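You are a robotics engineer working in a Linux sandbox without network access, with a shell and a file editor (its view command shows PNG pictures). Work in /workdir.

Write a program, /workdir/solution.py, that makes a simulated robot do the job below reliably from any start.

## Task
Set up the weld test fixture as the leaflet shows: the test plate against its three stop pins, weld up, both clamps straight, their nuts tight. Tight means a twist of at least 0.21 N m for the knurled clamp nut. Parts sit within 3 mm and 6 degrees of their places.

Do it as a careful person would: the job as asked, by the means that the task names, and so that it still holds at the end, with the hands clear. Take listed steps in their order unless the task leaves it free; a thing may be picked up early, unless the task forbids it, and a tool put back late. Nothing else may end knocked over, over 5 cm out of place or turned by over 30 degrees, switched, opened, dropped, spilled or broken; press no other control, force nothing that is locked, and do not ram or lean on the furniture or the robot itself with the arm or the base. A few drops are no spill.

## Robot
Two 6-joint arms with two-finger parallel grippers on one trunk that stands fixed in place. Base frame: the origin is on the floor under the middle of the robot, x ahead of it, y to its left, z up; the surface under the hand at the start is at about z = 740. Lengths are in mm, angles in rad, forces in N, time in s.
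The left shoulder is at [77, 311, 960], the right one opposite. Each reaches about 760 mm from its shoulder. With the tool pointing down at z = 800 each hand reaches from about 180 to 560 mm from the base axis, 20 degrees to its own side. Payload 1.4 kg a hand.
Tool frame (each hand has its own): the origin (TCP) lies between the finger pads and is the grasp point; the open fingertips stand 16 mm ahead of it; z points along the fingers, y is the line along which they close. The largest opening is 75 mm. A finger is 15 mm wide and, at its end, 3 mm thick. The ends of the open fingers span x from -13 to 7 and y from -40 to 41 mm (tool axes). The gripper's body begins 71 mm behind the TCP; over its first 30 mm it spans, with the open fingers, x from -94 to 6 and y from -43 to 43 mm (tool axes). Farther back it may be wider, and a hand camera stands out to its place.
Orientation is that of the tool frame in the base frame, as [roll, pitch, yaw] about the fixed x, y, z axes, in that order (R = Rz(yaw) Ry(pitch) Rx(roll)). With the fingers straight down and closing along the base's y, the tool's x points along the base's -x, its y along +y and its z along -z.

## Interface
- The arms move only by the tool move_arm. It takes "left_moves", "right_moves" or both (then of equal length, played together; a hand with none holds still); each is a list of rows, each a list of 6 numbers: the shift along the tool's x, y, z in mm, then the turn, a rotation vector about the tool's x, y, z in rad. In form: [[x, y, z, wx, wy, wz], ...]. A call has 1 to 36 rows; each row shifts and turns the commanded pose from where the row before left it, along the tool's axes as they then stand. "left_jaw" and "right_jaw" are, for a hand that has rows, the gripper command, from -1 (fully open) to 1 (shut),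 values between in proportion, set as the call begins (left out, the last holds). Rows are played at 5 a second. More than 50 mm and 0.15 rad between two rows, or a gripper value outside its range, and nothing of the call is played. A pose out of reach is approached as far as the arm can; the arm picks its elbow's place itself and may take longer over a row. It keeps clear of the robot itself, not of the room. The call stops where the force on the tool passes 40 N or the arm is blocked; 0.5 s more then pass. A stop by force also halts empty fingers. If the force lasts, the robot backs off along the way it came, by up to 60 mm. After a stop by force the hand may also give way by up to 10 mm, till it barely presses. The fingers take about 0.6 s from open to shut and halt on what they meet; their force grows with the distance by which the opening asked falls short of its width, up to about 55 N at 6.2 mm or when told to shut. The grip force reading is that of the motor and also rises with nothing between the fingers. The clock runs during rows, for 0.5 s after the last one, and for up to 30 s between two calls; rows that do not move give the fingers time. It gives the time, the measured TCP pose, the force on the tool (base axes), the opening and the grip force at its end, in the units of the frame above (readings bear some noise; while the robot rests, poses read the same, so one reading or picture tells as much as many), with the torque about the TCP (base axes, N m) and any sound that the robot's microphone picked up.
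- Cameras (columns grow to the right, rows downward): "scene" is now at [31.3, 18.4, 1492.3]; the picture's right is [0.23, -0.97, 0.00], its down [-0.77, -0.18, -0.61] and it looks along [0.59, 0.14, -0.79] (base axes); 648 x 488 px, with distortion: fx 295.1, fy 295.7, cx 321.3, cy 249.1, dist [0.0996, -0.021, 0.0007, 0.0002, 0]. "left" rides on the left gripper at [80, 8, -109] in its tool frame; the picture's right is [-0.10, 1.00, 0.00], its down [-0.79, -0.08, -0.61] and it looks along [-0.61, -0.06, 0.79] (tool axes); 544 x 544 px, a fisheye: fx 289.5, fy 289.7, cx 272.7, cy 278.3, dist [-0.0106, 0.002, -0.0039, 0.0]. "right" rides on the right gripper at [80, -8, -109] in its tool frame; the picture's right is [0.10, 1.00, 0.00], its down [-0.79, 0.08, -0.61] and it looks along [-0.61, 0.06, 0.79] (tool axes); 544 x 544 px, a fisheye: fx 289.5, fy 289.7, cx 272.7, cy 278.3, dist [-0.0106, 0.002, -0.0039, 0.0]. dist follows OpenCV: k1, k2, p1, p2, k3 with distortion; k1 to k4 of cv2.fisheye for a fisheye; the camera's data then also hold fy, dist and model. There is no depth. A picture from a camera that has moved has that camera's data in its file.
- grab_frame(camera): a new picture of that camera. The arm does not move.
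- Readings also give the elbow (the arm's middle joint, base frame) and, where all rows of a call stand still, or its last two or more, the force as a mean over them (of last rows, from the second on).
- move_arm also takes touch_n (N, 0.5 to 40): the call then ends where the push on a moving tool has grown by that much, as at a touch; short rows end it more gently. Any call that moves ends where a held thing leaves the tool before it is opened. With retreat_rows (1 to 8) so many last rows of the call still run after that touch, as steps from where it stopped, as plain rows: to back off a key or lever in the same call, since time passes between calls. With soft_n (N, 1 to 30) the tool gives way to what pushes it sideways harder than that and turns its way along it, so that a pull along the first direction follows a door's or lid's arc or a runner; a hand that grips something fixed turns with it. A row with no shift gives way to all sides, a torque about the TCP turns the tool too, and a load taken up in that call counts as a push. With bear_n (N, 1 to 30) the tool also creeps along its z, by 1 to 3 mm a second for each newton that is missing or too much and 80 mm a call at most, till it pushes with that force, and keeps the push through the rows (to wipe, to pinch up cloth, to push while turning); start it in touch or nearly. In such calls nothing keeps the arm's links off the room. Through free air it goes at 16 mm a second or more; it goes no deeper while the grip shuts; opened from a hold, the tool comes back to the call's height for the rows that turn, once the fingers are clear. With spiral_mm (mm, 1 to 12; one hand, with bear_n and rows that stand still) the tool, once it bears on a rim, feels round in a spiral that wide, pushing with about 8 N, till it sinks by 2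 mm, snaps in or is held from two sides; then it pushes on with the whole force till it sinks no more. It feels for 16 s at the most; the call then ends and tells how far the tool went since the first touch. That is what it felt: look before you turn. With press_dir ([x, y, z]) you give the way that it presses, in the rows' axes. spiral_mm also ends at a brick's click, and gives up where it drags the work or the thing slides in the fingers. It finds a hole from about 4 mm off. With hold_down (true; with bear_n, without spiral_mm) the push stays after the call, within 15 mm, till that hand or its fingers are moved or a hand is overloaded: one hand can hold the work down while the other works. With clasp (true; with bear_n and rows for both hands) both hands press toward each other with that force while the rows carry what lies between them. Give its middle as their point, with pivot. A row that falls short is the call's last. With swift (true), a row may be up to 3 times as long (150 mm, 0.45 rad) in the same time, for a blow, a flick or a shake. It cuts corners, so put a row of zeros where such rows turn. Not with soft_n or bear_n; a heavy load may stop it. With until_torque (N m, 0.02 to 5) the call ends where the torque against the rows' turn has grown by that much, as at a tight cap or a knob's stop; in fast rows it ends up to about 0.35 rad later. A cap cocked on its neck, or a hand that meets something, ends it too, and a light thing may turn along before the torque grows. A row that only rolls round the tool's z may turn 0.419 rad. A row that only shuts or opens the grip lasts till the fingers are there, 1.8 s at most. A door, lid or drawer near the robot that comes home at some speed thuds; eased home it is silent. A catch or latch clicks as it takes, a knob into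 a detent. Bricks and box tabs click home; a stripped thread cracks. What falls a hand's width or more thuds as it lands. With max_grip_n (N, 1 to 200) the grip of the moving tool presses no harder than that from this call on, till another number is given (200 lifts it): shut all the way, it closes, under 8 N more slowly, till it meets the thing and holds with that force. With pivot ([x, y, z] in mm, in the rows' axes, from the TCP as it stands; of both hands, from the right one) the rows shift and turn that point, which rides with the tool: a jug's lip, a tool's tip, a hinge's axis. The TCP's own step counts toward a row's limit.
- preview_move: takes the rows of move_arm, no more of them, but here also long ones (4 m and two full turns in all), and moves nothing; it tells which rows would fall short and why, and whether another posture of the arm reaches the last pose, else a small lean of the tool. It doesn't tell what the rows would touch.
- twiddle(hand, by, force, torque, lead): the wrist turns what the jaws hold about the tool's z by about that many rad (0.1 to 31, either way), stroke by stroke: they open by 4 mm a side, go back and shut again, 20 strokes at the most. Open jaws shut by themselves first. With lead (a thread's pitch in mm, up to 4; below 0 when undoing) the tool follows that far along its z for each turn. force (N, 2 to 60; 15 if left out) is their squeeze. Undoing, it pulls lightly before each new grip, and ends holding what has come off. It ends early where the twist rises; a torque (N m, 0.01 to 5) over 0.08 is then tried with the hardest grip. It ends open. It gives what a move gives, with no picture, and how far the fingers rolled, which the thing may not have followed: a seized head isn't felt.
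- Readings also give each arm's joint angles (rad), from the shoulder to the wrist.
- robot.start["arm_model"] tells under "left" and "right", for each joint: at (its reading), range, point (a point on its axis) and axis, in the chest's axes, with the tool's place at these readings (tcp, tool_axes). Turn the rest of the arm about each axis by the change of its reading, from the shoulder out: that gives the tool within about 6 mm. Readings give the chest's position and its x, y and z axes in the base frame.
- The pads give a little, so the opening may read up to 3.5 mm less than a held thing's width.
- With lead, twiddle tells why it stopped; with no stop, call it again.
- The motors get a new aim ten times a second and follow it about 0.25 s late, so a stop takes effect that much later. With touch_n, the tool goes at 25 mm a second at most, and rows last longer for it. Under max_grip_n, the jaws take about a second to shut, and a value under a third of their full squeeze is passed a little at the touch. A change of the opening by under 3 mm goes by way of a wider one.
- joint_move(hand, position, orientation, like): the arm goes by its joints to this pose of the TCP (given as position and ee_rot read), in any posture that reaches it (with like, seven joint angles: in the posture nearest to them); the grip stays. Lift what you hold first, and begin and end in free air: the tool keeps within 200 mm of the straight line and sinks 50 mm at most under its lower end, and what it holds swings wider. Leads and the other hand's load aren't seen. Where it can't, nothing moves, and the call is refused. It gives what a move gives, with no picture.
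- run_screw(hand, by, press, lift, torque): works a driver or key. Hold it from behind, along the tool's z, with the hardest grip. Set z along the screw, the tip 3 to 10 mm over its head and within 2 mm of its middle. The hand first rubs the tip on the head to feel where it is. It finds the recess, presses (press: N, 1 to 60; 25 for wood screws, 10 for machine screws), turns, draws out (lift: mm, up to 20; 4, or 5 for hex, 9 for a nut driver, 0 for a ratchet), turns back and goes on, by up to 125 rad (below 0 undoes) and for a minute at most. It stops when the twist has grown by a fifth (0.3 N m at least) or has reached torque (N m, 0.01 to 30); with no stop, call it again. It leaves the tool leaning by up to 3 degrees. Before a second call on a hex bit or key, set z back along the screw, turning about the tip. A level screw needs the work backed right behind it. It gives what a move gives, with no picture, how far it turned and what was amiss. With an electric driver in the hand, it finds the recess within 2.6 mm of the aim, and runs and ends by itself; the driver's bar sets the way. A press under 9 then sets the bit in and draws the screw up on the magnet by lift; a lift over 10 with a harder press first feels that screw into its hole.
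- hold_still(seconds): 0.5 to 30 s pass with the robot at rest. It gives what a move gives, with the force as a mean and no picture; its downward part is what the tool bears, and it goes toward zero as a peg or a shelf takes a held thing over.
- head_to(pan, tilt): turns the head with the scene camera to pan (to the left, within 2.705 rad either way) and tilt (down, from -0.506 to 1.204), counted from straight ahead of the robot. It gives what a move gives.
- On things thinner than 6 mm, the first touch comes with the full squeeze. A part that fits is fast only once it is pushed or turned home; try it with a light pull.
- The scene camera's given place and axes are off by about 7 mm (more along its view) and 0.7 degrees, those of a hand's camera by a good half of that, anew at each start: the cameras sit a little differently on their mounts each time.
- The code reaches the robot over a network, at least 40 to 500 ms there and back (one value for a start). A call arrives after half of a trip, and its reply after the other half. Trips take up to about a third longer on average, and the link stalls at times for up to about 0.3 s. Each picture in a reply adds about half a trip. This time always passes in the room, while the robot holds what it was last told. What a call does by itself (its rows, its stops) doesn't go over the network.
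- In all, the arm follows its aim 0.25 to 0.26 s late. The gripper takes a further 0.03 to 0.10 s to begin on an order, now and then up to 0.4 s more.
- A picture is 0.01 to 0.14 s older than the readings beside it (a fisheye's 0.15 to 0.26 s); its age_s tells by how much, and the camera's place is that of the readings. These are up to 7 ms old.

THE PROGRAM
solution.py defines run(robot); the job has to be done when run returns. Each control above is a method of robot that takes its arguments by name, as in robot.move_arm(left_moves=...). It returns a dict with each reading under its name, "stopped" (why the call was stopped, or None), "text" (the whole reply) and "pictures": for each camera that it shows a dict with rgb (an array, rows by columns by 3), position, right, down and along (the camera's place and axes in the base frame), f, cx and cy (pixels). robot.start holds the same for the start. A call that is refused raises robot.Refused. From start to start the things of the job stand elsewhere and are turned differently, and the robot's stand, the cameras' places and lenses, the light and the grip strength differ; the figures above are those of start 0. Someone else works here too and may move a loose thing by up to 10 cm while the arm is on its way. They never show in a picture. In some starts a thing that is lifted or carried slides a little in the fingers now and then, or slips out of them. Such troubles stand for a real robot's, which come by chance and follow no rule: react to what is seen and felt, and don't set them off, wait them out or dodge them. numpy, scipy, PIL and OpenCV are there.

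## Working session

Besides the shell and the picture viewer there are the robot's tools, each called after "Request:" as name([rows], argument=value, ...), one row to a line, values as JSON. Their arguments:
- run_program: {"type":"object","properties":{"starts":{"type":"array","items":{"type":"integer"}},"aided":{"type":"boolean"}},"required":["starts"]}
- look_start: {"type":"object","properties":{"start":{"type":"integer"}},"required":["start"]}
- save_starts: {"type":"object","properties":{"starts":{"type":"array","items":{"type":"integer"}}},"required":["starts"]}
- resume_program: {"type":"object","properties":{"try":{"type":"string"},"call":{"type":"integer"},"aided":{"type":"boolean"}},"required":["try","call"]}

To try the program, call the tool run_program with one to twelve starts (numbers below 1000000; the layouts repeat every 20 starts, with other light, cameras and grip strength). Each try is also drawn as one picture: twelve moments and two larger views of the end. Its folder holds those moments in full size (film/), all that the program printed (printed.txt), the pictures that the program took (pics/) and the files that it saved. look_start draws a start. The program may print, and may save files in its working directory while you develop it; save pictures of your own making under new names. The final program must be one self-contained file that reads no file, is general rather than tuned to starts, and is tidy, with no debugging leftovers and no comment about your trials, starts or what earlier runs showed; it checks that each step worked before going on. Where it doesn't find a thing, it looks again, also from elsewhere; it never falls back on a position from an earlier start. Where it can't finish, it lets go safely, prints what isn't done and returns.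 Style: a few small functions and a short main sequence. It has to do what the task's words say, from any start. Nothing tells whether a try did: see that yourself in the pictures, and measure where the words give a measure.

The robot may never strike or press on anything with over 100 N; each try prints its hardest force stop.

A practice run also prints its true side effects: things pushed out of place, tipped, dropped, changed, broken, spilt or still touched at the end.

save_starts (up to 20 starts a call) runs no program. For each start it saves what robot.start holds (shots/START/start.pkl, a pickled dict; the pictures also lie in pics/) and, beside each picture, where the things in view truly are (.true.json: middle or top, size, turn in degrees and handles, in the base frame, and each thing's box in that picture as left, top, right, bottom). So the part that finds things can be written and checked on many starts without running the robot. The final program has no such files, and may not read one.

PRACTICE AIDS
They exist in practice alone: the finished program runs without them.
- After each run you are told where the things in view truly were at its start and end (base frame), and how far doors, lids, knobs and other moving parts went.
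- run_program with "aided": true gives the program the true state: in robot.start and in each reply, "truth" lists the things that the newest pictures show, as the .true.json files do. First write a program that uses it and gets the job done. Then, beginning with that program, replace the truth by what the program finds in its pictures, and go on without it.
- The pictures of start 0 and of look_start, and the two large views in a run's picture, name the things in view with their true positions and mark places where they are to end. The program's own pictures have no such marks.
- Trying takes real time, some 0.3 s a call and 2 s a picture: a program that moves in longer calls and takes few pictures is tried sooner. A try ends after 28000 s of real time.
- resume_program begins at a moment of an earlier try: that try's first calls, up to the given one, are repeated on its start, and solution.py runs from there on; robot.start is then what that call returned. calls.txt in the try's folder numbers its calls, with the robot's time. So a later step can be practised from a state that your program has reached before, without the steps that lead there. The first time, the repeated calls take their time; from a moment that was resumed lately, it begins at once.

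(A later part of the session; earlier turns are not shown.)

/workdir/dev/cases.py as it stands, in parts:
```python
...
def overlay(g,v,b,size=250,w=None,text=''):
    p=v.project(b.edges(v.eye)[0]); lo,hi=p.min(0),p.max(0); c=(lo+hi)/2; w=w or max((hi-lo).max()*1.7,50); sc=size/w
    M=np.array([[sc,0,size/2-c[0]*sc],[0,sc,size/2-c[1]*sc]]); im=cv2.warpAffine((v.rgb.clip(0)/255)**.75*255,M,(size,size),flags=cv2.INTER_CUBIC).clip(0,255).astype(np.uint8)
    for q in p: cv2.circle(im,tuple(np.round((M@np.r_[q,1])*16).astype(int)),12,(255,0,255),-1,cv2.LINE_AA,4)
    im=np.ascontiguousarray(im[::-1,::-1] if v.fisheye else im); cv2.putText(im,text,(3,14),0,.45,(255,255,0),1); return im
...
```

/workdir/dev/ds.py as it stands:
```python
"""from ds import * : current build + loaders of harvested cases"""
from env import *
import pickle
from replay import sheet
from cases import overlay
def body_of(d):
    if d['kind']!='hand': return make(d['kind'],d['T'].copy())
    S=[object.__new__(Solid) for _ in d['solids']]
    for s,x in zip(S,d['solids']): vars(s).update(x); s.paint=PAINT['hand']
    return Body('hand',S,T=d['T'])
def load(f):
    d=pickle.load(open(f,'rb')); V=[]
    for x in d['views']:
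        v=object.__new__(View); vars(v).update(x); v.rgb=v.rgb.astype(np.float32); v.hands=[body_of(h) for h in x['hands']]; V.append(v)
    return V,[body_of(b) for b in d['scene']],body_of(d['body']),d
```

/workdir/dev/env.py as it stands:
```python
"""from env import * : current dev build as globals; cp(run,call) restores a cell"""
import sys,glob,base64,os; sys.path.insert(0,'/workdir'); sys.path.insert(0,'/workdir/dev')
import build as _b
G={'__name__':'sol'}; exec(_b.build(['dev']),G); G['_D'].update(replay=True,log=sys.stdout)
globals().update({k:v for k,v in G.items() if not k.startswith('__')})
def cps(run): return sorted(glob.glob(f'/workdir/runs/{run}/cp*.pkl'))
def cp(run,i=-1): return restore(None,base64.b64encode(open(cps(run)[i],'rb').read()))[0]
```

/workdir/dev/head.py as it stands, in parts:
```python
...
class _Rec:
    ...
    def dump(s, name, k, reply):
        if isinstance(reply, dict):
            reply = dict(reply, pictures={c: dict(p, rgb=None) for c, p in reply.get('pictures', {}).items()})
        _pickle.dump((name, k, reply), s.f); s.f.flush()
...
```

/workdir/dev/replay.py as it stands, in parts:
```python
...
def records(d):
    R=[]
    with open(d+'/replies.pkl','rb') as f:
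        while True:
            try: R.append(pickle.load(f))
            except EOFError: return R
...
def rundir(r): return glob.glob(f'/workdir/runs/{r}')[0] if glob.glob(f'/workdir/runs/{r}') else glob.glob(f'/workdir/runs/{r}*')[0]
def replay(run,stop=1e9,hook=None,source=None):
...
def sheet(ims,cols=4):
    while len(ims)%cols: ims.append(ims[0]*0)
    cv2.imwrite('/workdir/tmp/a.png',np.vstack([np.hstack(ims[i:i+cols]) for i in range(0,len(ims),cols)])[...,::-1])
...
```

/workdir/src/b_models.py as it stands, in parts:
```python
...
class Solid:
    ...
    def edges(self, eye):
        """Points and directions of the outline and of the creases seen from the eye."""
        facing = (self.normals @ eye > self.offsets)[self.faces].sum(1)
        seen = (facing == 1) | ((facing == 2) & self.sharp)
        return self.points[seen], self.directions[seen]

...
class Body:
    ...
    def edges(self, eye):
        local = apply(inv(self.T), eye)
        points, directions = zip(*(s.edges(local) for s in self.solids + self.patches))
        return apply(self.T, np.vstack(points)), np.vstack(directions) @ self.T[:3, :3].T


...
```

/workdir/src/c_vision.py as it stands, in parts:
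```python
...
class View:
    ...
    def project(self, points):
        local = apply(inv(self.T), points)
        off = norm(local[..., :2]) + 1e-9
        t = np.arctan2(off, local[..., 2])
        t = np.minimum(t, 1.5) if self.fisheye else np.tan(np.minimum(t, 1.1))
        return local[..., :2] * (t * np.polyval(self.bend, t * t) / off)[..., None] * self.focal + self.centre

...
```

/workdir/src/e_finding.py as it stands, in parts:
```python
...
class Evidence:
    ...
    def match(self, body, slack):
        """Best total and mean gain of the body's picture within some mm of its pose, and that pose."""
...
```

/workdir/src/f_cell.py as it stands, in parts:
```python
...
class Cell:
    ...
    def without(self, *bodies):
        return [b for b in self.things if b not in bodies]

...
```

```bash
cd /workdir && for s in 93 92; do echo == $s; grep -E "lodge|seen|TROUBLE|  lean " runs/022_start$s/log.txt | head -58 | awk '/seen|TROUBLE|lean/ || NR<32' | sed -E 's/ +/ /g' | cut -c1-120; grep -E "seen|TROUBLE" runs/022_start$s/log.txt | grep -B1 TROUBLE | grep seen; done; for s in 82 88 90 98 60 39 49 35 97 61; do echo $s $(grep -c " seen" runs/022_start$s/log.txt) $(grep -h VARIANT runs/022_start$s/log.txt) $(grep -c "push shield" runs/022_start$s/log.txt) $(grep -c DOUBT runs/022_start$s/log.txt); done
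```

```text
== 93
66 lean [ 0. 0. 13. -0.1 -20. -0. ]
74 lodge [2. 7. 5.] 4.0 -0.7 -> [ 0. 4.6 -0.6] [ 3.3 0.6 -1.1] [ 9.5 2.9 -2.2]
78 seen [ 0.4 2.9 -1. ] [3.7 2.6 7.3]
79 lodge [3.9 9.5 3. ] 4.0 -0.7 -> [2.7 6.6 0.2] [ 3.4 0.4 -1.2] [-5.7 -3. -0.7]
80 lodge [4.4 9.7 1. ] 4.0 -0.7 -> [ 3.7 7.4 -0.3] [ 3.5 0.3 -1.1] [-11.6 -3.3 1.3]
81 lodge [ 4.2 9.5 -1. ] 4.0 -0.7 -> [ 4.7 8.3 -0.2] [ 3.7 -0.2 -0.8] [3.2 0.6 0.1]
82 lodge [ 3.5 8.7 -2.4] 4.0 -0.7 -> [ 4.6 8.4 -0.5] [ 3.8 -0.3 -0.7] [3.3 1.1 1.5]
83 lodge [ 2.9 7.8 -2.8] 4.0 -0.7 -> [ 4.9 7.8 -0.6] [ 3.8 -0.3 -0.8] [ 2.1 -0.1 1.3]
87 seen [3.5 7.4 1.6] [ 6.1 7. 11.5]
88 lodge [ 0.4 7.8 -2.8] 4.0 -0.7 -> [4.4 8.1 1.4] [ 4. -1.2 -0.9] [7.4 1.3 1.8]
92 seen [3.7 7.7 1.7] [ 6.2 7.3 12.1]
93 lodge [-2.1 7.8 -3. ] 4.0 -0.7 -> [3.9 8.9 2.2] [ 4.3 -1.8 -0.7] [13. 3.9 -2.4]
97 seen [3.2 7.6 1.7] [ 4.8 7.2 13.1]
98 lodge [-4.6 7.8 -3.6] 4.0 -0.7 -> [2.7 8.3 1.3] [ 4.3 -2.3 -0.6] [ 7.6 0.9 -0.5]
102 seen [2.2 7.7 1.6] [ 3.3 7.2 13.1]
103 lodge [-7.1 7.8 -4. ] 4.0 -0.7 -> [ 1.1 7.9 -1.1] [ 4. -2.3 -0.8] [ 8.1 0.6 -2.6]
107 seen [ 0.9 6.7 -1.9] [2.2 6.4 8.5]
108 lodge [-3. 7.8 -6. ] 4.0 -0.7 -> [ 2. 8. -2.5] [ 4. -1.7 -0.7] [10.4 2.4 0. ]
109 lodge [-3. 7.8 -7.5] 4.0 -0.7 -> [ 1.7 8.1 -3.1] [ 4. -1.6 -0.6] [-6. -2. 2.4]
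110 lodge [-3. -5. -7.5] 4.0 -0.7 -> [ 2.6 -2.3 -3.6] [ 4.3 -2.1 -0.1] [-11.7 -1.1 0.9]
111 lodge [-3. -4.6 -7.5] 3 0 -> [ 3.4 -2.8 -2. ] [ 3.4 -2.2 0.3] [12.8 3.6 -1.8]
112 lodge [-3. -4.2 -7.5] 2 -0.7 -> [ 2.7 -2.2 -3.3] [ 2.2 -2.1 -0.1] [-9.1 -1.6 -0.1]
113 lodge [-3. -3.8 -7.5] 1.5 1 -> [ 3.3 -2.8 -2.2] [ 1.5 -2. 1.1] [-9.3 0.5 1. ]
114 lodge [-3. -3.4 -7.5] 0.5 -0.7 -> [ 3.1 -1.6 -3. ] [ 0.7 -2.1 0.1] [ 8.3 1. -0.8]
115 lodge [-3. -3. -7.5] 0 1 -> [ 3.3 -1.8 -2.2] [ 0.2 -1.8 0.9] [-8.2 -0.9 0.7]
116 lodge [-3. -2.6 -7.5] 0 0 -> [ 3.1 -1.3 -3.1] [ 0.2 -1.9 0.5] [-5.4 -2. -0.3]
120 seen [ 2.5 -1.1 -5.2] [ 2. -1.1 -4.4]
121 TROUBLE the shield has missed its slot ['do_step', 'set_shield']
121 lean [ 0. 0. 13. -0.1 -20. -0. ]
127 lodge [2. 7. 5.] 4.0 -0.7 -> [0.4 3.7 1.1] [ 3. 0.6 -1.3] [ 6. 1.8 -1.1]
130 seen [-2.1 3.7 1. ] [2.3 3.4 8.8]
139 seen [ 1.9 6.7 -3.7] [3.6 6.3 6.1]
144 seen [ 2. 7. -4.] [3. 6.6 5.6]
149 seen [ 2.1 7.2 -4.2] [2.2 6.8 5.9]
154 seen [ 2.1 7.3 -4.3] [2.6 6.9 5.3]
159 seen [ 2.1 7.5 -4. ] [0.9 7.2 5.7]
164 seen [ 2.3 7.5 -3.8] [2.1 7.2 4.5]
169 seen [ 2.3 7.5 -3.5] [2.1 7.2 5.2]
174 seen [ 2.2 7.3 -3.1] [2.9 7.1 5.3]
178 seen [ 2. 7.1 -2.5] [2.4 6.8 6.5]
183 seen [-20.8 6.9 -10. ] [-17.1 6.4 1.8]
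184 TROUBLE the shield has missed its slot ['do_step', 'set_shield']
184 lean [ 0. 0. 13. -0.1 -22. -0. ]
120      seen [ 2.5 -1.1 -5.2] [ 2.  -1.1 -4.4]
183      seen [-20.8   6.9 -10. ] [-17.1   6.4   1.8]
244      seen [-19.2   7.6 -10.8] [-16.5   7.2  -0.3]
307      seen [-21.4   9.9  -9.1] [-18.8   9.5   0.9]
360      seen [-3.8  7.4  0.8] [-0.5  6.8 13.6]
== 92
66 lean [ 0. 0. 13. 0. -12. -0.]
73 lodge [2. 7. 5.] 4.0 -0.7 -> [1.4 4.6 3. ] [ 3. 0.3 -0.9] [3.4 0.5 0.9]
77 seen [2.3 4. 1.3] [4.8 3.9 8.4]
78 lodge [2.7 8.8 3. ] 4.0 -0.7 -> [3.7 7.7 2.7] [ 3.7 -0.1 -1. ] [ 4.3 -0.1 -0.5]
79 lodge [2.6 8.3 1. ] 4.0 -0.7 -> [4.7 8.4 2.2] [ 3.8 -0.3 -0.6] [ 3.4 -0.6 2.4]
80 lodge [ 1.8 7.5 -1. ] 4.0 -0.7 -> [4.6 8.5 2.3] [ 3.9 -0.5 -0.3] [-6.2 -0.5 1.5]
81 lodge [ 1.1 6.6 -2.8] 4.0 -0.7 -> [4.6 8.5 2. ] [ 4.3 -0.7 -0.2] [-6.9 0.4 2.6]
82 lodge [ 0.5 5.7 -3. ] 4.0 -0.7 -> [5. 8.2 2.5] [ 4.4 -1.3 0.1] [11.3 -0.2 -0.4]
85 seen [6. 6.8 1.3] [ 5.9 6.4 12.5]
86 lodge [-2. 5.7 -3.7] 4.0 -0.7 -> [4.6 8.4 3.4] [ 4.8 -2.4 -0.1] [10.5 -1. 0.5]
90 seen [6.5 7.1 1. ] [ 5.8 6.6 13.3]
91 lodge [-4.5 5.7 -4.6] 4.0 -0.7 -> [4.4 8.9 2.7] [ 4.9 -3.2 0.3] [ 6.5 -0.6 1.1]
95 seen [5.9 7.4 1.1] [ 4.8 6.9 13.4]
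96 lodge [-7. 5.7 -5.1] 4.0 -0.7 -> [3.4 8.6 2.6] [ 4.8 -3.4 0.3] [ 5.5 -0.4 1.2]
100 seen [4.3 7.6 1. ] [ 3.1 7.2 12.7]
101 lodge [-9.5 5.7 -5.4] 4.0 -0.7 -> [1.2 9. 2.3] [ 4.7 -3.3 0.4] [ 5.2 -0.9 0.8]
106 seen [ 1. 5.4 -3.2] [1.3 5.1 6.5]
107 lodge [-3. 5.7 -7.4] 4.0 -0.7 -> [ 0.5 6.8 -3.7] [ 4.2 -1.2 -0.4] [-5.8 0.2 2.2]
108 lodge [-3. 5.7 -8.2] 4.0 -0.7 -> [ 0.7 7.2 -3.8] [ 4.4 -1.4 -0.3] [10.6 0.1 0.6]
109 lodge [-3. -5. -8.2] 4.0 -0.7 -> [ 2. 0.3 -3. ] [ 5. -2.1 0.4] [ 2.6 4.8 -2.2]
110 lodge [-3. -4.6 -8.2] 3 0 -> [ 1.9 -1.5 -3.4] [ 3.4 -1.6 0.6] [11.1 -0.7 -0.1]
111 lodge [-3. -4.2 -8.2] 2 -0.7 -> [ 1.7 -0.6 -3.5] [ 2.8 -1.5 0.1] [11.8 0. -0.4]
112 lodge [-3. -3.8 -8.2] 1.5 1 -> [ 2.1 -2. -4.1] [ 2. -1.3 0.9] [-4.4 1. 0.2]
113 lodge [-3. -3.4 -8.2] 0.5 -0.7 -> [ 1.1 0.8 -4. ] [ 1.6 -1.5 0.2] [ 5.1 -0.6 0.1]
114 lodge [-3. -3. -8.2] 0 1 -> [ 1.7 -1.8 -3.9] [ 0.4 -1.3 0.8] [-4. 1. 1.3]
115 lodge [-3. -2.6 -8.2] 0 0 -> [ 1. 0.2 -3.2] [ 0.4 -1.6 0.5] [12. 0.1 -1.6]
119 seen [ 2. -0.2 -7.2] [ 1.2 -0.3 -6.1]
120 TROUBLE the shield has missed its slot ['do_step', 'set_shield']
120 lean [ 0. 0. 13. 0. -12. -0.]
126 lodge [2. 7. 5.] 4.0 -0.7 -> [0.7 5.6 1.8] [ 3.4 0.4 -1.2] [ 7. 0. -3.]
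130 seen [ 1.6 4. -0.8] [4.9 3.7 7.3]
139 seen [6.4 7. 0.4] [ 7.3 6.7 10.5]
144 seen [6.6 7.6 0.2] [ 7. 7.2 11.8]
149 seen [5.4 8.2 0.3] [ 5.6 7.8 12. ]
154 seen [ 1.6 7.7 -2. ] [2.1 7.3 8.7]
159 seen [ 2.5 7.4 -5. ] [2.8 7.1 5. ]
164 seen [ 2.6 7.4 -5.6] [2.5 7.1 3.9]
169 seen [ 2.7 7.3 -5.6] [2.3 7. 3.6]
174 seen [ 2.1 7.1 -5.4] [2.4 6.8 4. ]
179 seen [ 2.1 7. -5.3] [2.5 6.7 4.1]
184 seen [ 2.5 5.5 -3.2] [4.5 5.2 5.7]
119      seen [ 2.  -0.2 -7.2] [ 1.2 -0.3 -6.1]
198      seen [ 2.7 -1.  -7.1] [ 1.5 -1.  -5.7]
277      seen [ 2.4 -0.9 -7.1] [ 1.5 -0.9 -5.6]
356      seen [ 2.2 -0.9 -7.2] [ 1.5 -1.  -5. ]
435      seen [ 2.8 -1.1 -7.5] [ 2.4 -1.1 -6.6]
82 6 0 0
88 6 117 VARIANT 1 1 0
90 6 132 VARIANT 1 1 0
98 8 165 VARIANT 1 1 0
60 8 124 VARIANT 1 0 0
39 7 122 VARIANT 0 0 0
49 5 0 0
35 5 111 VARIANT 1 0 0
97 5 0 0
61 5 0 0
```

```bash
cd /workdir && cat > tmp/d5.py <<'EOF'
import sys; sys.path.insert(0,'dev')
from replay import *
R=records(rundir('022_start93'))
print([t for t in R[120][2].get('truth',[]) if 'shield' in str(t)], [t.get('name') for t in R[120][2].get('truth',[])])
EOF
python3 tmp/d5.py; grep -E "VARIANT|ends|leans|TROUBLE|upri| seen" runs/022_start60/log.txt | cut -c1-170 | tail -12
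```

```text
[{'name': 'spark shield', 'centre': [673.0, 49.0, 807.0], 'size': [150.0, 3.0, 75.0], 'yaw': 90.0, 'tilt': 22, 'foot_top_z': [772.0, 843.0]}] ['rest button', 'rest button', 'rest button', 'stop pin', 'stop pin', 'stop pin', 'heel post', 'heel post', 'welded test plate', 'strap clamp', 'thick washer', 'strap clamp', 'thick washer', 'spark shield', 'knurled clamp nut', 'knurled clamp nut']
157   leans [(28, np.float64(-4.0)), (27, np.float64(-3.9)), (28, np.float64(-4.0)), (31, np.float64(-4.1)), (34, np.float64(8.5))]
162   ends [-74.7   4.   -1.3  75.3   3.9  -2.4] [-3.9  0.3 -1.8 -0.4  7.8 -0.1]
162   leans [(32, np.float64(-3.1)), (33, np.float64(-3.1)), (31, np.float64(-3.2)), (33, np.float64(-3.0)), (30, np.float64(-3.3))]
167   ends [-74.6   3.2  -2.9  75.4   3.2  -2.6] [-3.2  0.4 -2.7  0.2  7.4  0. ]
167   leans [(29, np.float64(-3.7)), (30, np.float64(-3.7)), (26, np.float64(-3.8)), (31, np.float64(-3.7)), (27, np.float64(-4.1))]
172   ends [-75.1   1.   -3.4  74.9   1.3  -2.9] [-1.2 -0.1 -3.1  0.2  5.7  0.1]
172   leans [(33, np.float64(-4.2)), (34, np.float64(-4.3)), (32, np.float64(-4.3)), (36, np.float64(-4.3)), (30, np.float64(-4.3))]
177 TROUBLE the shield is not where it was ['do_step', 'seat_shield', 'sighted', 'inspect']
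203 TROUBLE the shield cannot be gripped as it lies ['do_step', 'set_shield', 'take_shield', 'grip_shield']
220 TROUBLE the shield cannot be gripped as it lies ['do_step', 'set_shield', 'take_shield', 'grip_shield']
238 TROUBLE the shield cannot be gripped as it lies ['do_step', 'set_shield', 'take_shield', 'grip_shield']
255 TROUBLE the shield cannot be gripped as it lies ['do_step', 'set_shield', 'take_shield', 'grip_shield']
```

```bash
cd /workdir && cat > tmp/d5.py <<'EOF'
import sys,re; sys.path.insert(0,'dev')
from replay import *
for d in sys.argv[2:]:
    R=records(rundir(d)); print(d)
    for l in open(rundir(d)+'/log.txt'):
        m=re.match(r'(\d+) +(%s) (.*)'%sys.argv[1],l)
        if m:
            n=int(m[1]); t=[t for k in (n,n-1) for t in R[k][2].get('truth',[]) if 'shield' in t['name']][:1]
            txt=re.sub(r' +',' ',m[3]).replace('np.float64','').replace('(','').replace(')','')
            print(' ',n,m[2],txt[-62:],'|',*[(np.array(x['centre'],int).tolist(),x.get('tilt'),x.get('foot_top_z')) for x in t], R[n-2][2].get('right_grip_width'))
EOF
python3 tmp/d5.py 'ends|leans' 022_start60 022_start82 022_start98 022_start35| cut -c1-150 | awk 'NR<100'
```

```text
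022_start60
  135 ends [-78.2 12. -0.4 71.8 12.1 -0.2] [-12.1 -3.2 -0.3 0.1 7.9 0. ] | ([679, 46, 799], 9, [762.0, 836.0]) 16.3
  135 leans [34, -1.1, 32, -4.5, 30, -4.3, 31, -4.7, 28, -4.5] | ([679, 46, 799], 9, [762.0, 836.0]) 16.3
  137 ends [-77.5 1.4 -2.2 72.5 -0.1 -0.7] [-0.7 -2.5 -1.5 0.6 -1.8 -0.6] | ([679, 46, 799], 9, [762.0, 836.0]) None
  137 leans [34, -1.2, 33, -1.0, 33, -1.3, 31, -4.9, 29, -4.6] | ([679, 46, 799], 9, [762.0, 836.0]) None
  142 ends [-76.4 12.5 0. 73.6 12.5 -0.2] [-12.5 -1.4 -0.1 -0.1 9. -0. ] | ([679, 48, 799], 9, [762.0, 836.0]) 16.3
  142 leans [33, -4.2, 33, -4.6, 30, -4.1, 33, -4.5, 29, -4.2] | ([679, 48, 799], 9, [762.0, 836.0]) 16.3
  147 ends [-75.4 1.6 -1.9 74.6 1.9 -1.7] [-1.8 -0.4 -1.8 0.1 3.3 0.1] | ([680, 49, 799], 11, [762.0, 836.0]) 16.6
  147 leans [31, -3.3, 35, -4.3, 32, -3.6, 34, -4.2, 31, -3.6] | ([680, 49, 799], 11, [762.0, 836.0]) 16.6
  152 ends [-75.2 1. -2.5 74.8 0.7 -2.3] [-0.9 -0.2 -2.4 0.1 4.2 -0.1] | ([680, 49, 799], 11, [762.0, 836.0]) 16.6
  152 leans [31, -3.4, 27, -3.6, 31, -3.6, 30, -3.4, 31, -3.8] | ([680, 49, 799], 11, [762.0, 836.0]) 16.6
  157 ends [-75. 0.6 -3.5 75. 0.1 -3.2] [-0.4 -0. -3.4 0.1 5.9 -0.2] | ([679, 49, 799], 10, [762.0, 836.0]) 16.0
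  157 leans [28, -4.0, 27, -3.9, 28, -4.0, 31, -4.1, 34, 8.5] | ([679, 49, 799], 10, [762.0, 836.0]) 16.0
  162 ends [-74.7 4. -1.3 75.3 3.9 -2.4] [-3.9 0.3 -1.8 -0.4 7.8 -0.1] | ([680, 49, 800], 12, [762.0, 837.0]) 16.0
  162 leans [32, -3.1, 33, -3.1, 31, -3.2, 33, -3.0, 30, -3.3] | ([680, 49, 800], 12, [762.0, 837.0]) 16.0
  167 ends [-74.6 3.2 -2.9 75.4 3.2 -2.6] [-3.2 0.4 -2.7 0.2 7.4 0. ] | ([680, 49, 799], 11, [762.0, 836.0]) 16.0
  167 leans [29, -3.7, 30, -3.7, 26, -3.8, 31, -3.7, 27, -4.1] | ([680, 49, 799], 11, [762.0, 836.0]) 16.0
  172 ends [-75.1 1. -3.4 74.9 1.3 -2.9] [-1.2 -0.1 -3.1 0.2 5.7 0.1] | ([679, 49, 799], 9, [762.0, 836.0]) 15.7
  172 leans [33, -4.2, 34, -4.3, 32, -4.3, 36, -4.3, 30, -4.3] | ([679, 49, 799], 9, [762.0, 836.0]) 15.7
022_start82
  125 ends [-76.1 -0.1 0.1 73.9 -0.4 -0.2] [ 0.2 -1.1 -0. -0.1 -3.6 -0.1] | ([634, -1, 799], 4, [762.0, 837.0]) 8.8
  125 leans [77, -3.8, 77, -3.7, 77, -3.8, 77, -3.7, 77, -3.9] | ([634, -1, 799], 4, [762.0, 837.0]) 8.8
  127 ends [-76. -0.1 -0. 74. -0.4 -0.1] [ 0.3 -1. -0.1 -0. -3.6 -0.1] | ([634, -1, 799], 4, [762.0, 837.0]) None
  127 leans [77, -3.7, 76, -3.7, 77, -3.8, 76, -3.6, 77, -3.8] | ([634, -1, 799], 4, [762.0, 837.0]) None
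  132 ends [-75.9 0.6 -0.4 74. 0.3 -0.3] [-0.4 -1. -0.4 0. 1.1 -0.1] | ([637, -1, 799], 0, [762.0, 837.0]) 8.8
  132 leans [75, 1.1, 74, 1.2, 77, 1.0, 74, 1.2, 78, 0.9] | ([637, -1, 799], 0, [762.0, 837.0]) 8.8
  138 ends [-76.1 -0.5 0.2 73.9 -0.8 -0.1] [ 0.6 -1.1 0. -0.1 -5.4 -0.1] | ([633, -1, 799], 5, [762.0, 837.0]) 28.6
  138 leans [93, -5.4, 93, -5.4, 93, -5.4, 93, -5.3, 93, -5.4] | ([633, -1, 799], 5, [762.0, 837.0]) 28.6
  147 ends [-76.1 0.7 -0.3 73.9 0.6 -0.2] [-0.6 -1.1 -0.2 0. 1.5 -0. ] | ([637, -1, 799], 1, [762.0, 837.0]) 9.2
  147 leans [86, 1.5, 88, 1.8, 82, 1.4, 81, 2.0, 81, 1.3] | ([637, -1, 799], 1, [762.0, 837.0]) 9.2
  152 ends [-76.2 0.4 0.1 73.8 0.1 -0.1] [-0.2 -1.2 0. -0.1 -2. -0.1] | ([635, -1, 799], 2, [762.0, 837.0]) 9.2
  152 leans [76, -2.2, 76, -2.1, 77, -2.2, 76, -2.1, 76, -2.3] | ([635, -1, 799], 2, [762.0, 837.0]) 9.2
  157 ends [-76. 1.7 -0.2 74. 1.9 0. ] [-1.8 -1. -0.1 0.1 3.9 0.1] | ([637, -1, 799], 2, [762.0, 837.0]) 9.2
  157 leans [84, 2.1, 82, 2.1, 82, 2.1, 86, 2.5, 83, 2.0] | ([637, -1, 799], 2, [762.0, 837.0]) 9.2
  162 ends [-76.1 1.5 -0.2 73.9 1.4 -0.2] [-1.5 -1.1 -0.2 -0. 3.6 -0. ] | ([637, -1, 799], 2, [762.0, 837.0]) 9.2
  162 leans [82, 2.1, 88, 2.4, 81, 2.0, 87, 2.7, 82, 1.9] | ([637, -1, 799], 2, [762.0, 837.0]) 9.2
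  167 ends [-76.2 0.4 0.2 73.8 -0. -0.2] [-0.2 -1.2 0. -0.1 -2.4 -0.2] | ([635, -1, 799], 2, [762.0, 837.0]) 9.2
  167 leans [76, -2.7, 77, -2.7, 75, -2.8, 77, -2.6, 75, -2.9] | ([635, -1, 799], 2, [762.0, 837.0]) 9.2
  172 ends [-76.1 1.6 -0.2 73.9 1.8 -0.1] [-1.7 -1.1 -0.1 0. 4. 0. ] | ([637, -1, 799], 2, [762.0, 837.0]) 9.2
  172 leans [88, 2.3, 88, 2.4, 88, 2.3, 88, 2.7, 86, 2.3] | ([637, -1, 799], 2, [762.0, 837.0]) 9.2
  177 ends [-76.1 1.5 -0.3 73.9 1.5 -0.2] [-1.5 -1.1 -0.2 0. 4. 0. ] | ([637, -1, 799], 2, [762.0, 837.0]) 9.2
  177 leans [85, 2.2, 84, 2.4, 87, 2.2, 85, 2.9, 85, 2.2] | ([637, -1, 799], 2, [762.0, 837.0]) 9.2
  182 ends [-76.1 1. 0. 73.9 0.6 -0.1] [-0.8 -1.1 -0. -0. 0.4 -0.2] | ([636, -1, 799], 0, [762.0, 837.0]) 9.2
  182 leans [82, 0.2, 82, 0.2, 82, 0.1, 82, 0.3, 82, 0.0] | ([636, -1, 799], 0, [762.0, 837.0]) 9.2
  187 ends [-76.1 1. 0.1 73.9 0.8 -0.1] [-0.9 -1.1 -0. -0.1 0.8 -0.1] | ([636, -1, 799], 0, [762.0, 837.0]) 9.2
  187 leans [82, 0.5, 82, 0.5, 81, 0.4, 81, 0.6, 81, 0.3] | ([636, -1, 799], 0, [762.0, 837.0]) 9.2
  193 ends [-76.2 1.1 0.4 73.8 0.8 -0.2] [-0.9 -1.2 0.1 -0.2 0.9 -0.1] | ([636, -1, 799], 0, [762.0, 837.0]) 28.2
  193 leans [96, 0.5, 95, 0.6, 94, 0.4, 96, 0.6, 95, 0.2] | ([636, -1, 799], 0, [762.0, 837.0]) 28.2
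022_start98
  173 ends [-80. 1.2 15.3 69.3 -0.1 0.8] [-0.5 -5.3 8. -5.5 -1.8 -0.4] | ([635, -2, 806], 6, [762.0, 851.0]) 8.7
  175 ends [-80. 1.2 15.2 69.3 -0. 0.8] [-0.6 -5.3 8. -5.5 -1.7 -0.4] | ([635, -2, 806], 6, [762.0, 851.0]) None
  181 ends [-80.1 1. 14.7 69.2 -0. 0.4] [-0.5 -5.4 7.5 -5.5 -4.6 -0.1] | ([633, -2, 806], 8, [762.0, 851.0]) 28.7
  196 ends [-74.1 -0.9 -0. 75.9 -0.6 0.3] [ 0.7 0.9 0.1 0.1 -4.7 0.1] | ([633, 1, 799], 5, [762.0, 837.0]) 0.0
  196 leans [120, -4.7, 120, -4.7, 120, -4.7, 120, -4.6, 117, -4.7] | ([633, 1, 799], 5, [762.0, 837.0]) 0.0
  206 ends [-73.8 -0. -0.6 76.2 -0. -0.6] [ 0. 1.2 -0.6 -0. 1.4 -0. ] | ([637, 1, 799], 2, [762.0, 837.0]) 8.0
  206 leans [65, 2.1, 60, 0.6, 65, 2.1, 61, 0.7, 69, 2.1] | ([637, 1, 799], 2, [762.0, 837.0]) 8.0
  211 ends [-73.6 0.8 0.7 76.4 1.2 1. ] [-1. 1.4 0.9 0.1 -1.2 0.2] | ([635, 1, 799], 2, [762.0, 837.0]) 8.0
  211 leans [71, -2.7, 71, -2.7, 61, -0.4, 69, -2.5, 59, -0.4] | ([635, 1, 799], 2, [762.0, 837.0]) 8.0
  216 ends [-73.9 0.2 -0.5 76.1 0.1 -0.7] [-0.1 1.1 -0.6 -0.1 1.7 -0. ] | ([637, 1, 799], 2, [762.0, 837.0]) 8.0
  216 leans [63, 2.2, 62, 2.3, 67, 2.2, 60, 2.4, 67, 2.1] | ([637, 1, 799], 2, [762.0, 837.0]) 8.0
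  221 ends [-73.9 -0.2 -0.8 76.1 -0.2 -0.8] [ 0.2 1.1 -0.8 -0. 0.4 -0. ] | ([637, 1, 799], 1, [762.0, 837.0]) 8.0
  221 leans [60, -0.6, 66, 1.6, 59, 1.5, 67, 1.7, 59, 1.3] | ([637, 1, 799], 1, [762.0, 837.0]) 8.0
  227 ends [-73.8 0.1 -1. 76.2 0.2 -0.9] [-0.1 1.2 -0.9 0. 2.5 0. ] | ([638, 1, 799], 3, [762.0, 837.0]) 28.0
  227 leans [75, 3.3, 75, 3.5, 72, 3.1, 65, 1.2, 72, 2.9] | ([638, 1, 799], 3, [762.0, 837.0]) 28.0
  236 ends [-73.8 -0.1 -0.5 76.2 -0.1 -0.6] [ 0.1 1.2 -0.6 -0. 0.3 0. ] | ([637, 1, 799], 2, [762.0, 837.0]) 8.0
  236 leans [70, 0.8, 71, 0.9, 70, 0.7, 70, 1.1, 69, 0.6] | ([637, 1, 799], 2, [762.0, 837.0]) 8.0
  242 ends [-73.8 0.3 -1. 76.2 0.3 -0.8] [-0.3 1.2 -0.9 0. 3. 0. ] | ([638, 1, 799], 3, [762.0, 837.0]) 28.0
  242 leans [76, 4.1, 79, 4.3, 69, 3.7, 67, 1.8, 70, 3.6] | ([638, 1, 799], 3, [762.0, 837.0]) 28.0
  251 ends [-73.8 -0.2 -0.9 76.2 -0. -0.8] [ 0.1 1.2 -0.8 0. 1. 0.1] | ([637, 1, 799], 2, [762.0, 837.0]) 8.0
  251 leans [59, 2.2, 66, 2.4, 57, 2.0, 73, 2.6, 61, 1.8] | ([637, 1, 799], 2, [762.0, 837.0]) 8.0
  256 ends [-73.8 1.1 0.8 76.2 1.4 0.8] [-1.3 1.2 0.8 -0. -0.7 0.1] | ([635, 1, 799], 1, [762.0, 837.0]) 8.0
  256 leans [63, -0.0, 63, -0.0, 62, -0.0, 64, -0.0, 61, -0.0] | ([635, 1, 799], 1, [762.0, 837.0]) 8.0
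  262 ends [-73.9 0.8 0.6 76.1 0.8 0.5] [-0.8 1.1 0.6 0. -0.9 0. ] | ([635, 1, 799], 1, [762.0, 837.0]) 28.0
  262 leans [83, -0.3, 83, -0.2, 82, -0.3, 83, -0.2, 82, -0.4] | ([635, 1, 799], 1, [762.0, 837.0]) 28.0
022_start35
  120 ends [-75.2 -1.7 -0.8 74.8 -1.5 -0.9] [ 1.6 -0.2 -0.9 0. -4. 0.1] | ([635, 0, 799], 2, [762.0, 837.0]) 6.7
  120 leans [72, -0.9, 73, -0.8, 70, -1.0, 73, -0.8, 75, -2.3] | ([635, 0, 799], 2, [762.0, 837.0]) 6.7
  122 ends [-75.3 -1.4 -0.5 74.7 -1.4 -0.9] [ 1.4 -0.3 -0.7 -0.1 -4. 0. ] | ([635, 0, 799], 2, [762.0, 837.0]) None
  122 leans [72, -1.0, 72, -0.9, 72, -1.1, 72, -0.8, 75, -2.3] | ([635, 0, 799], 2, [762.0, 837.0]) None
  127 ends [-75.6 0.2 -2. 74.3 -2.4 -2.6] [ 1.1 -0.7 -2.3 -0.2 2.3 -1. ] | ([637, 0, 799], 1, [762.0, 837.0]) 6.7
  127 leans [69, -1.1, 69, -1.0, 71, -1.1, 67, -1.0, 79, 1.9] | ([637, 0, 799], 1, [762.0, 837.0]) 6.7
  132 ends [-75.1 -0.6 -0.8 74.9 -0.3 -1. ] [ 0.5 -0.1 -0.9 -0. 0.4 0.1] | ([637, 0, 799], 1, [762.0, 837.0]) 6.7
  132 leans [67, -1.0, 67, -1.0, 68, -1.0, 67, -0.9, 65, 1.5] | ([637, 0, 799], 1, [762.0, 837.0]) 6.7
  137 ends [-75. -0.4 -1.3 75. 0. -0.8] [ 0.2 0. -1.1 0.2 1.5 0.2] | ([637, 0, 799], 2, [762.0, 837.0]) 6.7
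  137 leans [67, -0.2, 65, -0.2, 74, 2.4, 63, -0.2, 71, 2.4] | ([637, 0, 799], 2, [762.0, 837.0]) 6.7
  142 ends [-75. -0.7 -1. 75. -0.4 -0.7] [ 0.6 0. -0.9 0.1 0. 0.1] | ([637, 0, 799], 2, [762.0, 837.0]) 6.7
  142 leans [69, -0.9, 68, -1.0, 70, -0.9, 69, -0.9, 77, -0.2] | ([637, 0, 799], 2, [762.0, 837.0]) 6.7
  147 ends [-75. -0.1 -0.9 75. 0.1 -0.9] [-0. 0. -0.9 0. 1.1 0.1] | ([637, 0, 799], 2, [762.0, 837.0]) 6.7
  147 leans [68, -0.6, 69, -0.6, 68, -0.7, 69, -0.6, 65, 1.7] | ([637, 0, 799], 2, [762.0, 837.0]) 6.7
  152 ends [-74.9 -0.4 -1.2 75.1 -0. -0.8] [ 0.2 0.1 -1. 0.2 1.3 0.1] | ([637, 0, 799], 2, [762.0, 837.0]) 6.7
  152 leans [69, -0.4, 68, -0.4, 81, 2.9, 68, -0.4, 79, 2.5] | ([637, 0, 799], 2, [762.0, 837.0]) 6.7
  157 ends [-75. -0.5 -1.1 75. -0.1 -0.8] [ 0.3 0.1 -1. 0.1 0.9 0.1] | ([637, 0, 799], 2, [762.0, 837.0]) 6.7
  157 leans [66, -0.4, 67, -0.4, 67, -0.4, 65, -0.4, 60, 1.7] | ([637, 0, 799], 2, [762.0, 837.0]) 6.7
  162 ends [-75.4 0.6 -1.8 74.6 -1.3 -2. ] [ 0.4 -0.4 -1.9 -0.1 2.9 -0.7] | ([637, 0, 799], 2, [762.0, 837.0]) 6.7
  162 leans [73, -0.3, 72, -0.3, 73, -0.3, 70, -0.3, 76, 0.3] | ([637, 0, 799], 2, [762.0, 837.0]) 6.7
  168 ends [-75.1 -0.3 -0.9 74.9 -0.2 -1.1] [ 0.2 -0.1 -1. -0.1 1.5 0.1] | ([638, 0, 799], 2, [762.0, 837.0]) 25.6
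  168 leans [74, -0.5, 74, -0.5, 93, 2.6, 75, -0.4, 95, 2.4] | ([638, 0, 799], 2, [762.0, 837.0]) 25.6
```

```bash
cd /workdir && cat dev/rp2.py dev/harvest.py; sed -n 1,200p dev/cases.py | grep -A22 "def overlay"; cat dev/replay.py | head -70
```

```text
"""rp2.py RUN from to [cam|all]: like replay.py but starts at the latest checkpoint before 'from'"""
import sys; sys.path.insert(0,'/workdir/dev')
from replay import *
import base64
def replay_from(run,lo,stop,hook=None,source=None):
    d=rundir(run); g={'__name__':'sol'}; exec(source or open(d+'/solution.py').read(),g)
    g['_D'].update(replay=True,logname='/workdir/tmp/replay.log')
    c=max(int(f[-8:-4]) for f in glob.glob(d+'/cp*.pkl') if int(f[-8:-4])<lo)
    r=Replay(d,g,stop)
    while g['_D']['n']<c:
        r.i+=1; rep=r.R[r.i][2]; g['_D']['n']+=1+rep.get('extra',0)
        for cam in rep['pictures']: r.pics.remove(next(p for p in r.pics if p.endswith(cam+'.png')))
    g['RESUME']=base64.b64encode(open(d+'/cp%04d.pkl'%c,'rb').read())
    if hook: hook(g)
    try: g['_run'](r)
    except (End,Exception) as e:
        if not isinstance(e,End): import traceback; traceback.print_exc()
        tb=e.__traceback__; g['frames']={}
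        while tb: g['frames'][tb.tb_frame.f_code.co_name]=tb.tb_frame.f_locals; tb=tb.tb_next
    return g
if __name__=='__main__':
    a=sys.argv[2:]; lo,hi=int(a[0]),int(a[1]); ims=[]
    def hook(g):
        def fitted(fit,views,bodies,cam):
            if g['_D']['n']>=lo and (cam==('cam' in a) or 'all' in a) and hasattr(fit,'sets'):
                k=0
                for e in fit.sets:
                    if len(e.pixels): im=draw(e.view,e,fit.agree[k:k+len(e.pixels)]); cv2.putText(im,'%d %.2f'%(g['_D']['n'],fit.share),(5,20),0,.6,(255,255,0),2); ims.append(im)
                    k+=len(e.pixels)
        g['fitted']=fitted
    replay_from(sys.argv[1],lo,hi,hook); sheet(ims[:16])
"""harvest.py RUN... : saves the inputs of pin_down and sighted calls as plain data in tmp/ds"""
import sys; sys.path.insert(0,'/workdir/dev')
from rp2 import *
import re
def plain_body(b): return dict(kind=b.kind,T=b.T.copy(),solids=[dict(s.__dict__) for s in b.solids] if b.kind=='hand' else None)
def plain_view(v): return dict(v.__dict__,rgb=v.rgb.astype(np.uint8),hands=[plain_body(h) for h in v.hands],T=v.T.copy())
for run in sys.argv[1:]:
    L=open(rundir(run)+'/log.txt').read().split('\n')
    calls=sorted({int(l.split()[0]) for l in L if '  pin down' in l or '  ends' in l})
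    cps=sorted(int(f[-8:-4]) for f in glob.glob(rundir(run)+'/cp*.pkl'))
    groups={}
    for c in calls: groups.setdefault(max([k for k in cps if k<c],default=0),[]).append(c)
    def hook(g):
        pd,ins=g['pin_down'],g['inspect']
        def pin_down(views,scene,body,rests):
            d=dict(views=[plain_view(v) for v in views],scene=[plain_body(b) for b in scene],body=plain_body(body))
            d['q']=pd(views,scene,body,rests); d['T']=body.T.copy()
            pickle.dump(d,open('/workdir/tmp/ds/pin_%s_%04d.pkl'%(run,g['_D']['n']),'wb')); return d['q']
        def inspect(cell,part,guesses,spread,rise=0.,views=None):
            if part.kind=='shield':
                views=views or [cell.look(a) for a in cell.arms]
                d=dict(views=[plain_view(v) for v in views],scene=[plain_body(b) for b in cell.without(part)],body=plain_body(part),opening=cell.right.opening)
                pickle.dump(d,open('/workdir/tmp/ds/shield_%s_%04d.pkl'%(run,g['_D']['n']),'wb'))
            return ins(cell,part,guesses,spread,rise,views) if views else ins(cell,part,guesses,spread,rise)
        g.update(pin_down=pin_down,inspect=inspect)
    if run[:3] in('018','019'): replay(run,max(calls,default=0),hook)
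    else:
        for k,cs in groups.items(): replay_from(run,cs[0],cs[-1],hook)
    print(run,len(calls),len(glob.glob(f'/workdir/tmp/ds/*_{run}_*')),flush=True)
def overlay(g,v,b,size=250,w=None,text=''):
    p=v.project(b.edges(v.eye)[0]); lo,hi=p.min(0),p.max(0); c=(lo+hi)/2; w=w or max((hi-lo).max()*1.7,50); sc=size/w
    M=np.array([[sc,0,size/2-c[0]*sc],[0,sc,size/2-c[1]*sc]]); im=cv2.warpAffine((v.rgb.clip(0)/255)**.75*255,M,(size,size),flags=cv2.INTER_CUBIC).clip(0,255).astype(np.uint8)
    for q in p: cv2.circle(im,tuple(np.round((M@np.r_[q,1])*16).astype(int)),12,(255,0,255),-1,cv2.LINE_AA,4)
    im=np.ascontiguousarray(im[::-1,::-1] if v.fisheye else im); cv2.putText(im,text,(3,14),0,.45,(255,255,0),1); return im
if __name__=='__main__':
    for r in sys.argv[1:]: extract(r)
"""Replays a run offline.  replay.py RUN [cur] [from to] : draws the fits between those calls into tmp/a.png"""
import sys,glob,pickle,cv2,numpy as np,os
sys.path.insert(0,'/workdir')
def records(d):
    R=[]
    with open(d+'/replies.pkl','rb') as f:
        while True:
            try: R.append(pickle.load(f))
            except EOFError: return R
class End(BaseException): pass
class Replay:
    class Refused(Exception): pass
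    def __init__(s,d,g,stop=1e9):
        s.R=records(d); s.d=d; s.i=0; s.g=g; s.stop=stop; s.start=s.R[0][2]
        s.pics=sorted(glob.glob(d+'/pics/*.png'),key=lambda p:int(os.path.basename(p).split('_')[0]))
        for c,p in s.start['pictures'].items(): p['rgb']=s.pic(c)
    def pic(s,c):
        p=next(p for p in s.pics if p.endswith(c+'.png')); s.pics.remove(p); return cv2.imread(p)[...,::-1].copy()
    def __getattr__(s,name):
        def call(**k):
            s.i+=1; s.g['_D']['n']+=1
            if s.i>=len(s.R) or s.g['_D']['n']>s.stop: raise End
            n,k0,r=s.R[s.i]
            if n!=name or set(k)!=set(k0): print('DIVERGED at',s.g['_D']['n'],name,n); raise End
            if isinstance(r,str): raise s.Refused(r)
            for c,p in r['pictures'].items(): p['rgb']=s.pic(c)
            s.g['_D']['n']+=r.get('extra',0)
            return r
        return call
def rundir(r): return glob.glob(f'/workdir/runs/{r}')[0] if glob.glob(f'/workdir/runs/{r}') else glob.glob(f'/workdir/runs/{r}*')[0]
def replay(run,stop=1e9,hook=None,source=None):
    d=rundir(run); g={'__name__':'sol'}; exec(source or open(d+'/solution.py').read(),g)
    g['_D'].update(replay=True,logname='/workdir/tmp/replay.log')
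    if hook: hook(g)
    try: g['_run'](Replay(d,g,stop))
    except (End,Exception) as e:
        tb=e.__traceback__; g['frames']={}
        while tb: g['frames'][tb.tb_frame.f_code.co_name]=tb.tb_frame.f_locals; tb=tb.tb_next
    return g
def draw(view,e,agree,size=320):
    lo,hi=e.pixels.min(0),e.pixels.max(0); c=(lo+hi)/2; w=max((hi-lo).max()*1.3,70); sc=size/w
    M=np.array([[sc,0,size/2-c[0]*sc],[0,sc,size/2-c[1]*sc]]); im=cv2.warpAffine((view.rgb.clip(0)/255)**.75*255,M,(size,size),flags=cv2.INTER_CUBIC).clip(0,255).astype(np.uint8)
    for p,a in zip(e.pixels,agree): cv2.circle(im,tuple(np.round((M@np.r_[p,1])*16).astype(int)),18,(0,255,0) if a else (255,0,0),-1,cv2.LINE_AA,4)
    return np.ascontiguousarray(im[::-1,::-1] if view.fisheye else im)
def sheet(ims,cols=4):
    while len(ims)%cols: ims.append(ims[0]*0)
    cv2.imwrite('/workdir/tmp/a.png',np.vstack([np.hstack(ims[i:i+cols]) for i in range(0,len(ims),cols)])[...,::-1])
if __name__=='__main__':
    a=sys.argv[2:]; lo,hi=int(a[0]),int(a[1]); ims=[]
    def hook(g):
        def fitted(fit,views,bodies,cam):
            if g['_D']['n']>=lo and (cam==('cam' in a) or 'all' in a) and hasattr(fit,'sets'):
                k=0
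                for e in fit.sets:
                    if len(e.pixels): im=draw(e.view,e,fit.agree[k:k+len(e.pixels)]); cv2.putText(im,'%d %.2f'%(g['_D']['n'],fit.share),(5,20),0,.6,(255,255,0),2); ims.append(im)
                    k+=len(e.pixels)
        g['fitted']=fitted
    replay(sys.argv[1],hi,hook); sheet(ims[:16])
```

```bash
cd /workdir && cat > dev/harvest2.py <<'EOF'
"""harvest2.py RUN... : saves the shield's measure calls, with the truth"""
import sys; sys.path.insert(0,'/workdir/dev')
from rp2 import *
def plain_body(b): return dict(kind=b.kind,T=b.T.copy(),solids=[dict(s.__dict__) for s in b.solids] if b.kind=='hand' else None)
def plain_view(v): return dict(v.__dict__,rgb=v.rgb.astype(np.uint8),hands=[plain_body(h) for h in v.hands],T=v.T.copy())
for run in sys.argv[1:]:
    R=records(rundir(run))
    L=[int(l.split()[0]) for l in open(rundir(run)+'/log.txt') if ' seen' in l][:18]
    def hook(g):
        me=g['measure']; lk=g['Cell'].look; V=[]
        def look(c,a): V.append(lk(c,a)); V[-1].part=(c.right.held and c.right.held.T.copy()); return V[-1]
        g['Cell'].look=look
        def measure(cell,arm,spread):
            me(cell,arm,spread); part=arm.held; n=g['_D']['n']
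            if part.kind=='shield':
                d=dict(views=[plain_view(v) for v in V[-2:]],scene=[plain_body(b) for b in cell.without(part)],body=plain_body(part),tool=arm.T,before=V[-1].part,grip=arm.grip,spread=spread,
                   truth=[t for k in (n,n-1) for t in R[k][2].get('truth',[]) if 'shield' in t['name']][0])
                pickle.dump(d,open('/workdir/tmp/ds/held_%s_%04d.pkl'%(run,n),'wb'))
        g.update(measure=measure)
    replay(run,max(L),hook)
EOF
export OMP_NUM_THREADS=1 OPENBLAS_NUM_THREADS=1; (python3 dev/harvest2.py 022_start{93,82,88,90,98,61} & python3 dev/harvest2.py 022_start{92,60,39,49,35,97}; wait) 2>&1 | tail -5; ls tmp/ds/held* | wc -l
cat > tmp/v1.py <<'EOF'
import sys; sys.path.insert(0,'dev')
from ds import *
ims=[]
for f in sys.argv[1:]:
    V,S,b,d=load('tmp/ds/'+f+'.pkl')
    ims+=[overlay(G,v,b,640,w=np.ptp(v.project(b.edges(v.eye)[0]),axis=0).max()*1.15) for v in V]
sheet(ims,2)
EOF
rm -f tmp/a.png; python3 tmp/v1.py held_022_start93_0120 held_022_start92_0435 2>&1 | tail -1 ; ls tmp/a.png || python3 tmp/v1.py held_022_start93_0120 held_022_start92_0169
```

```text
Trying again: the shield has missed its slot.
Trying again: the shield has missed its slot.
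111
FileNotFoundError: [Errno 2] No such file or directory: 'tmp/ds/held_022_start92_0435.pkl'ls: cannot access 'tmp/a.png': No such file or directory
```

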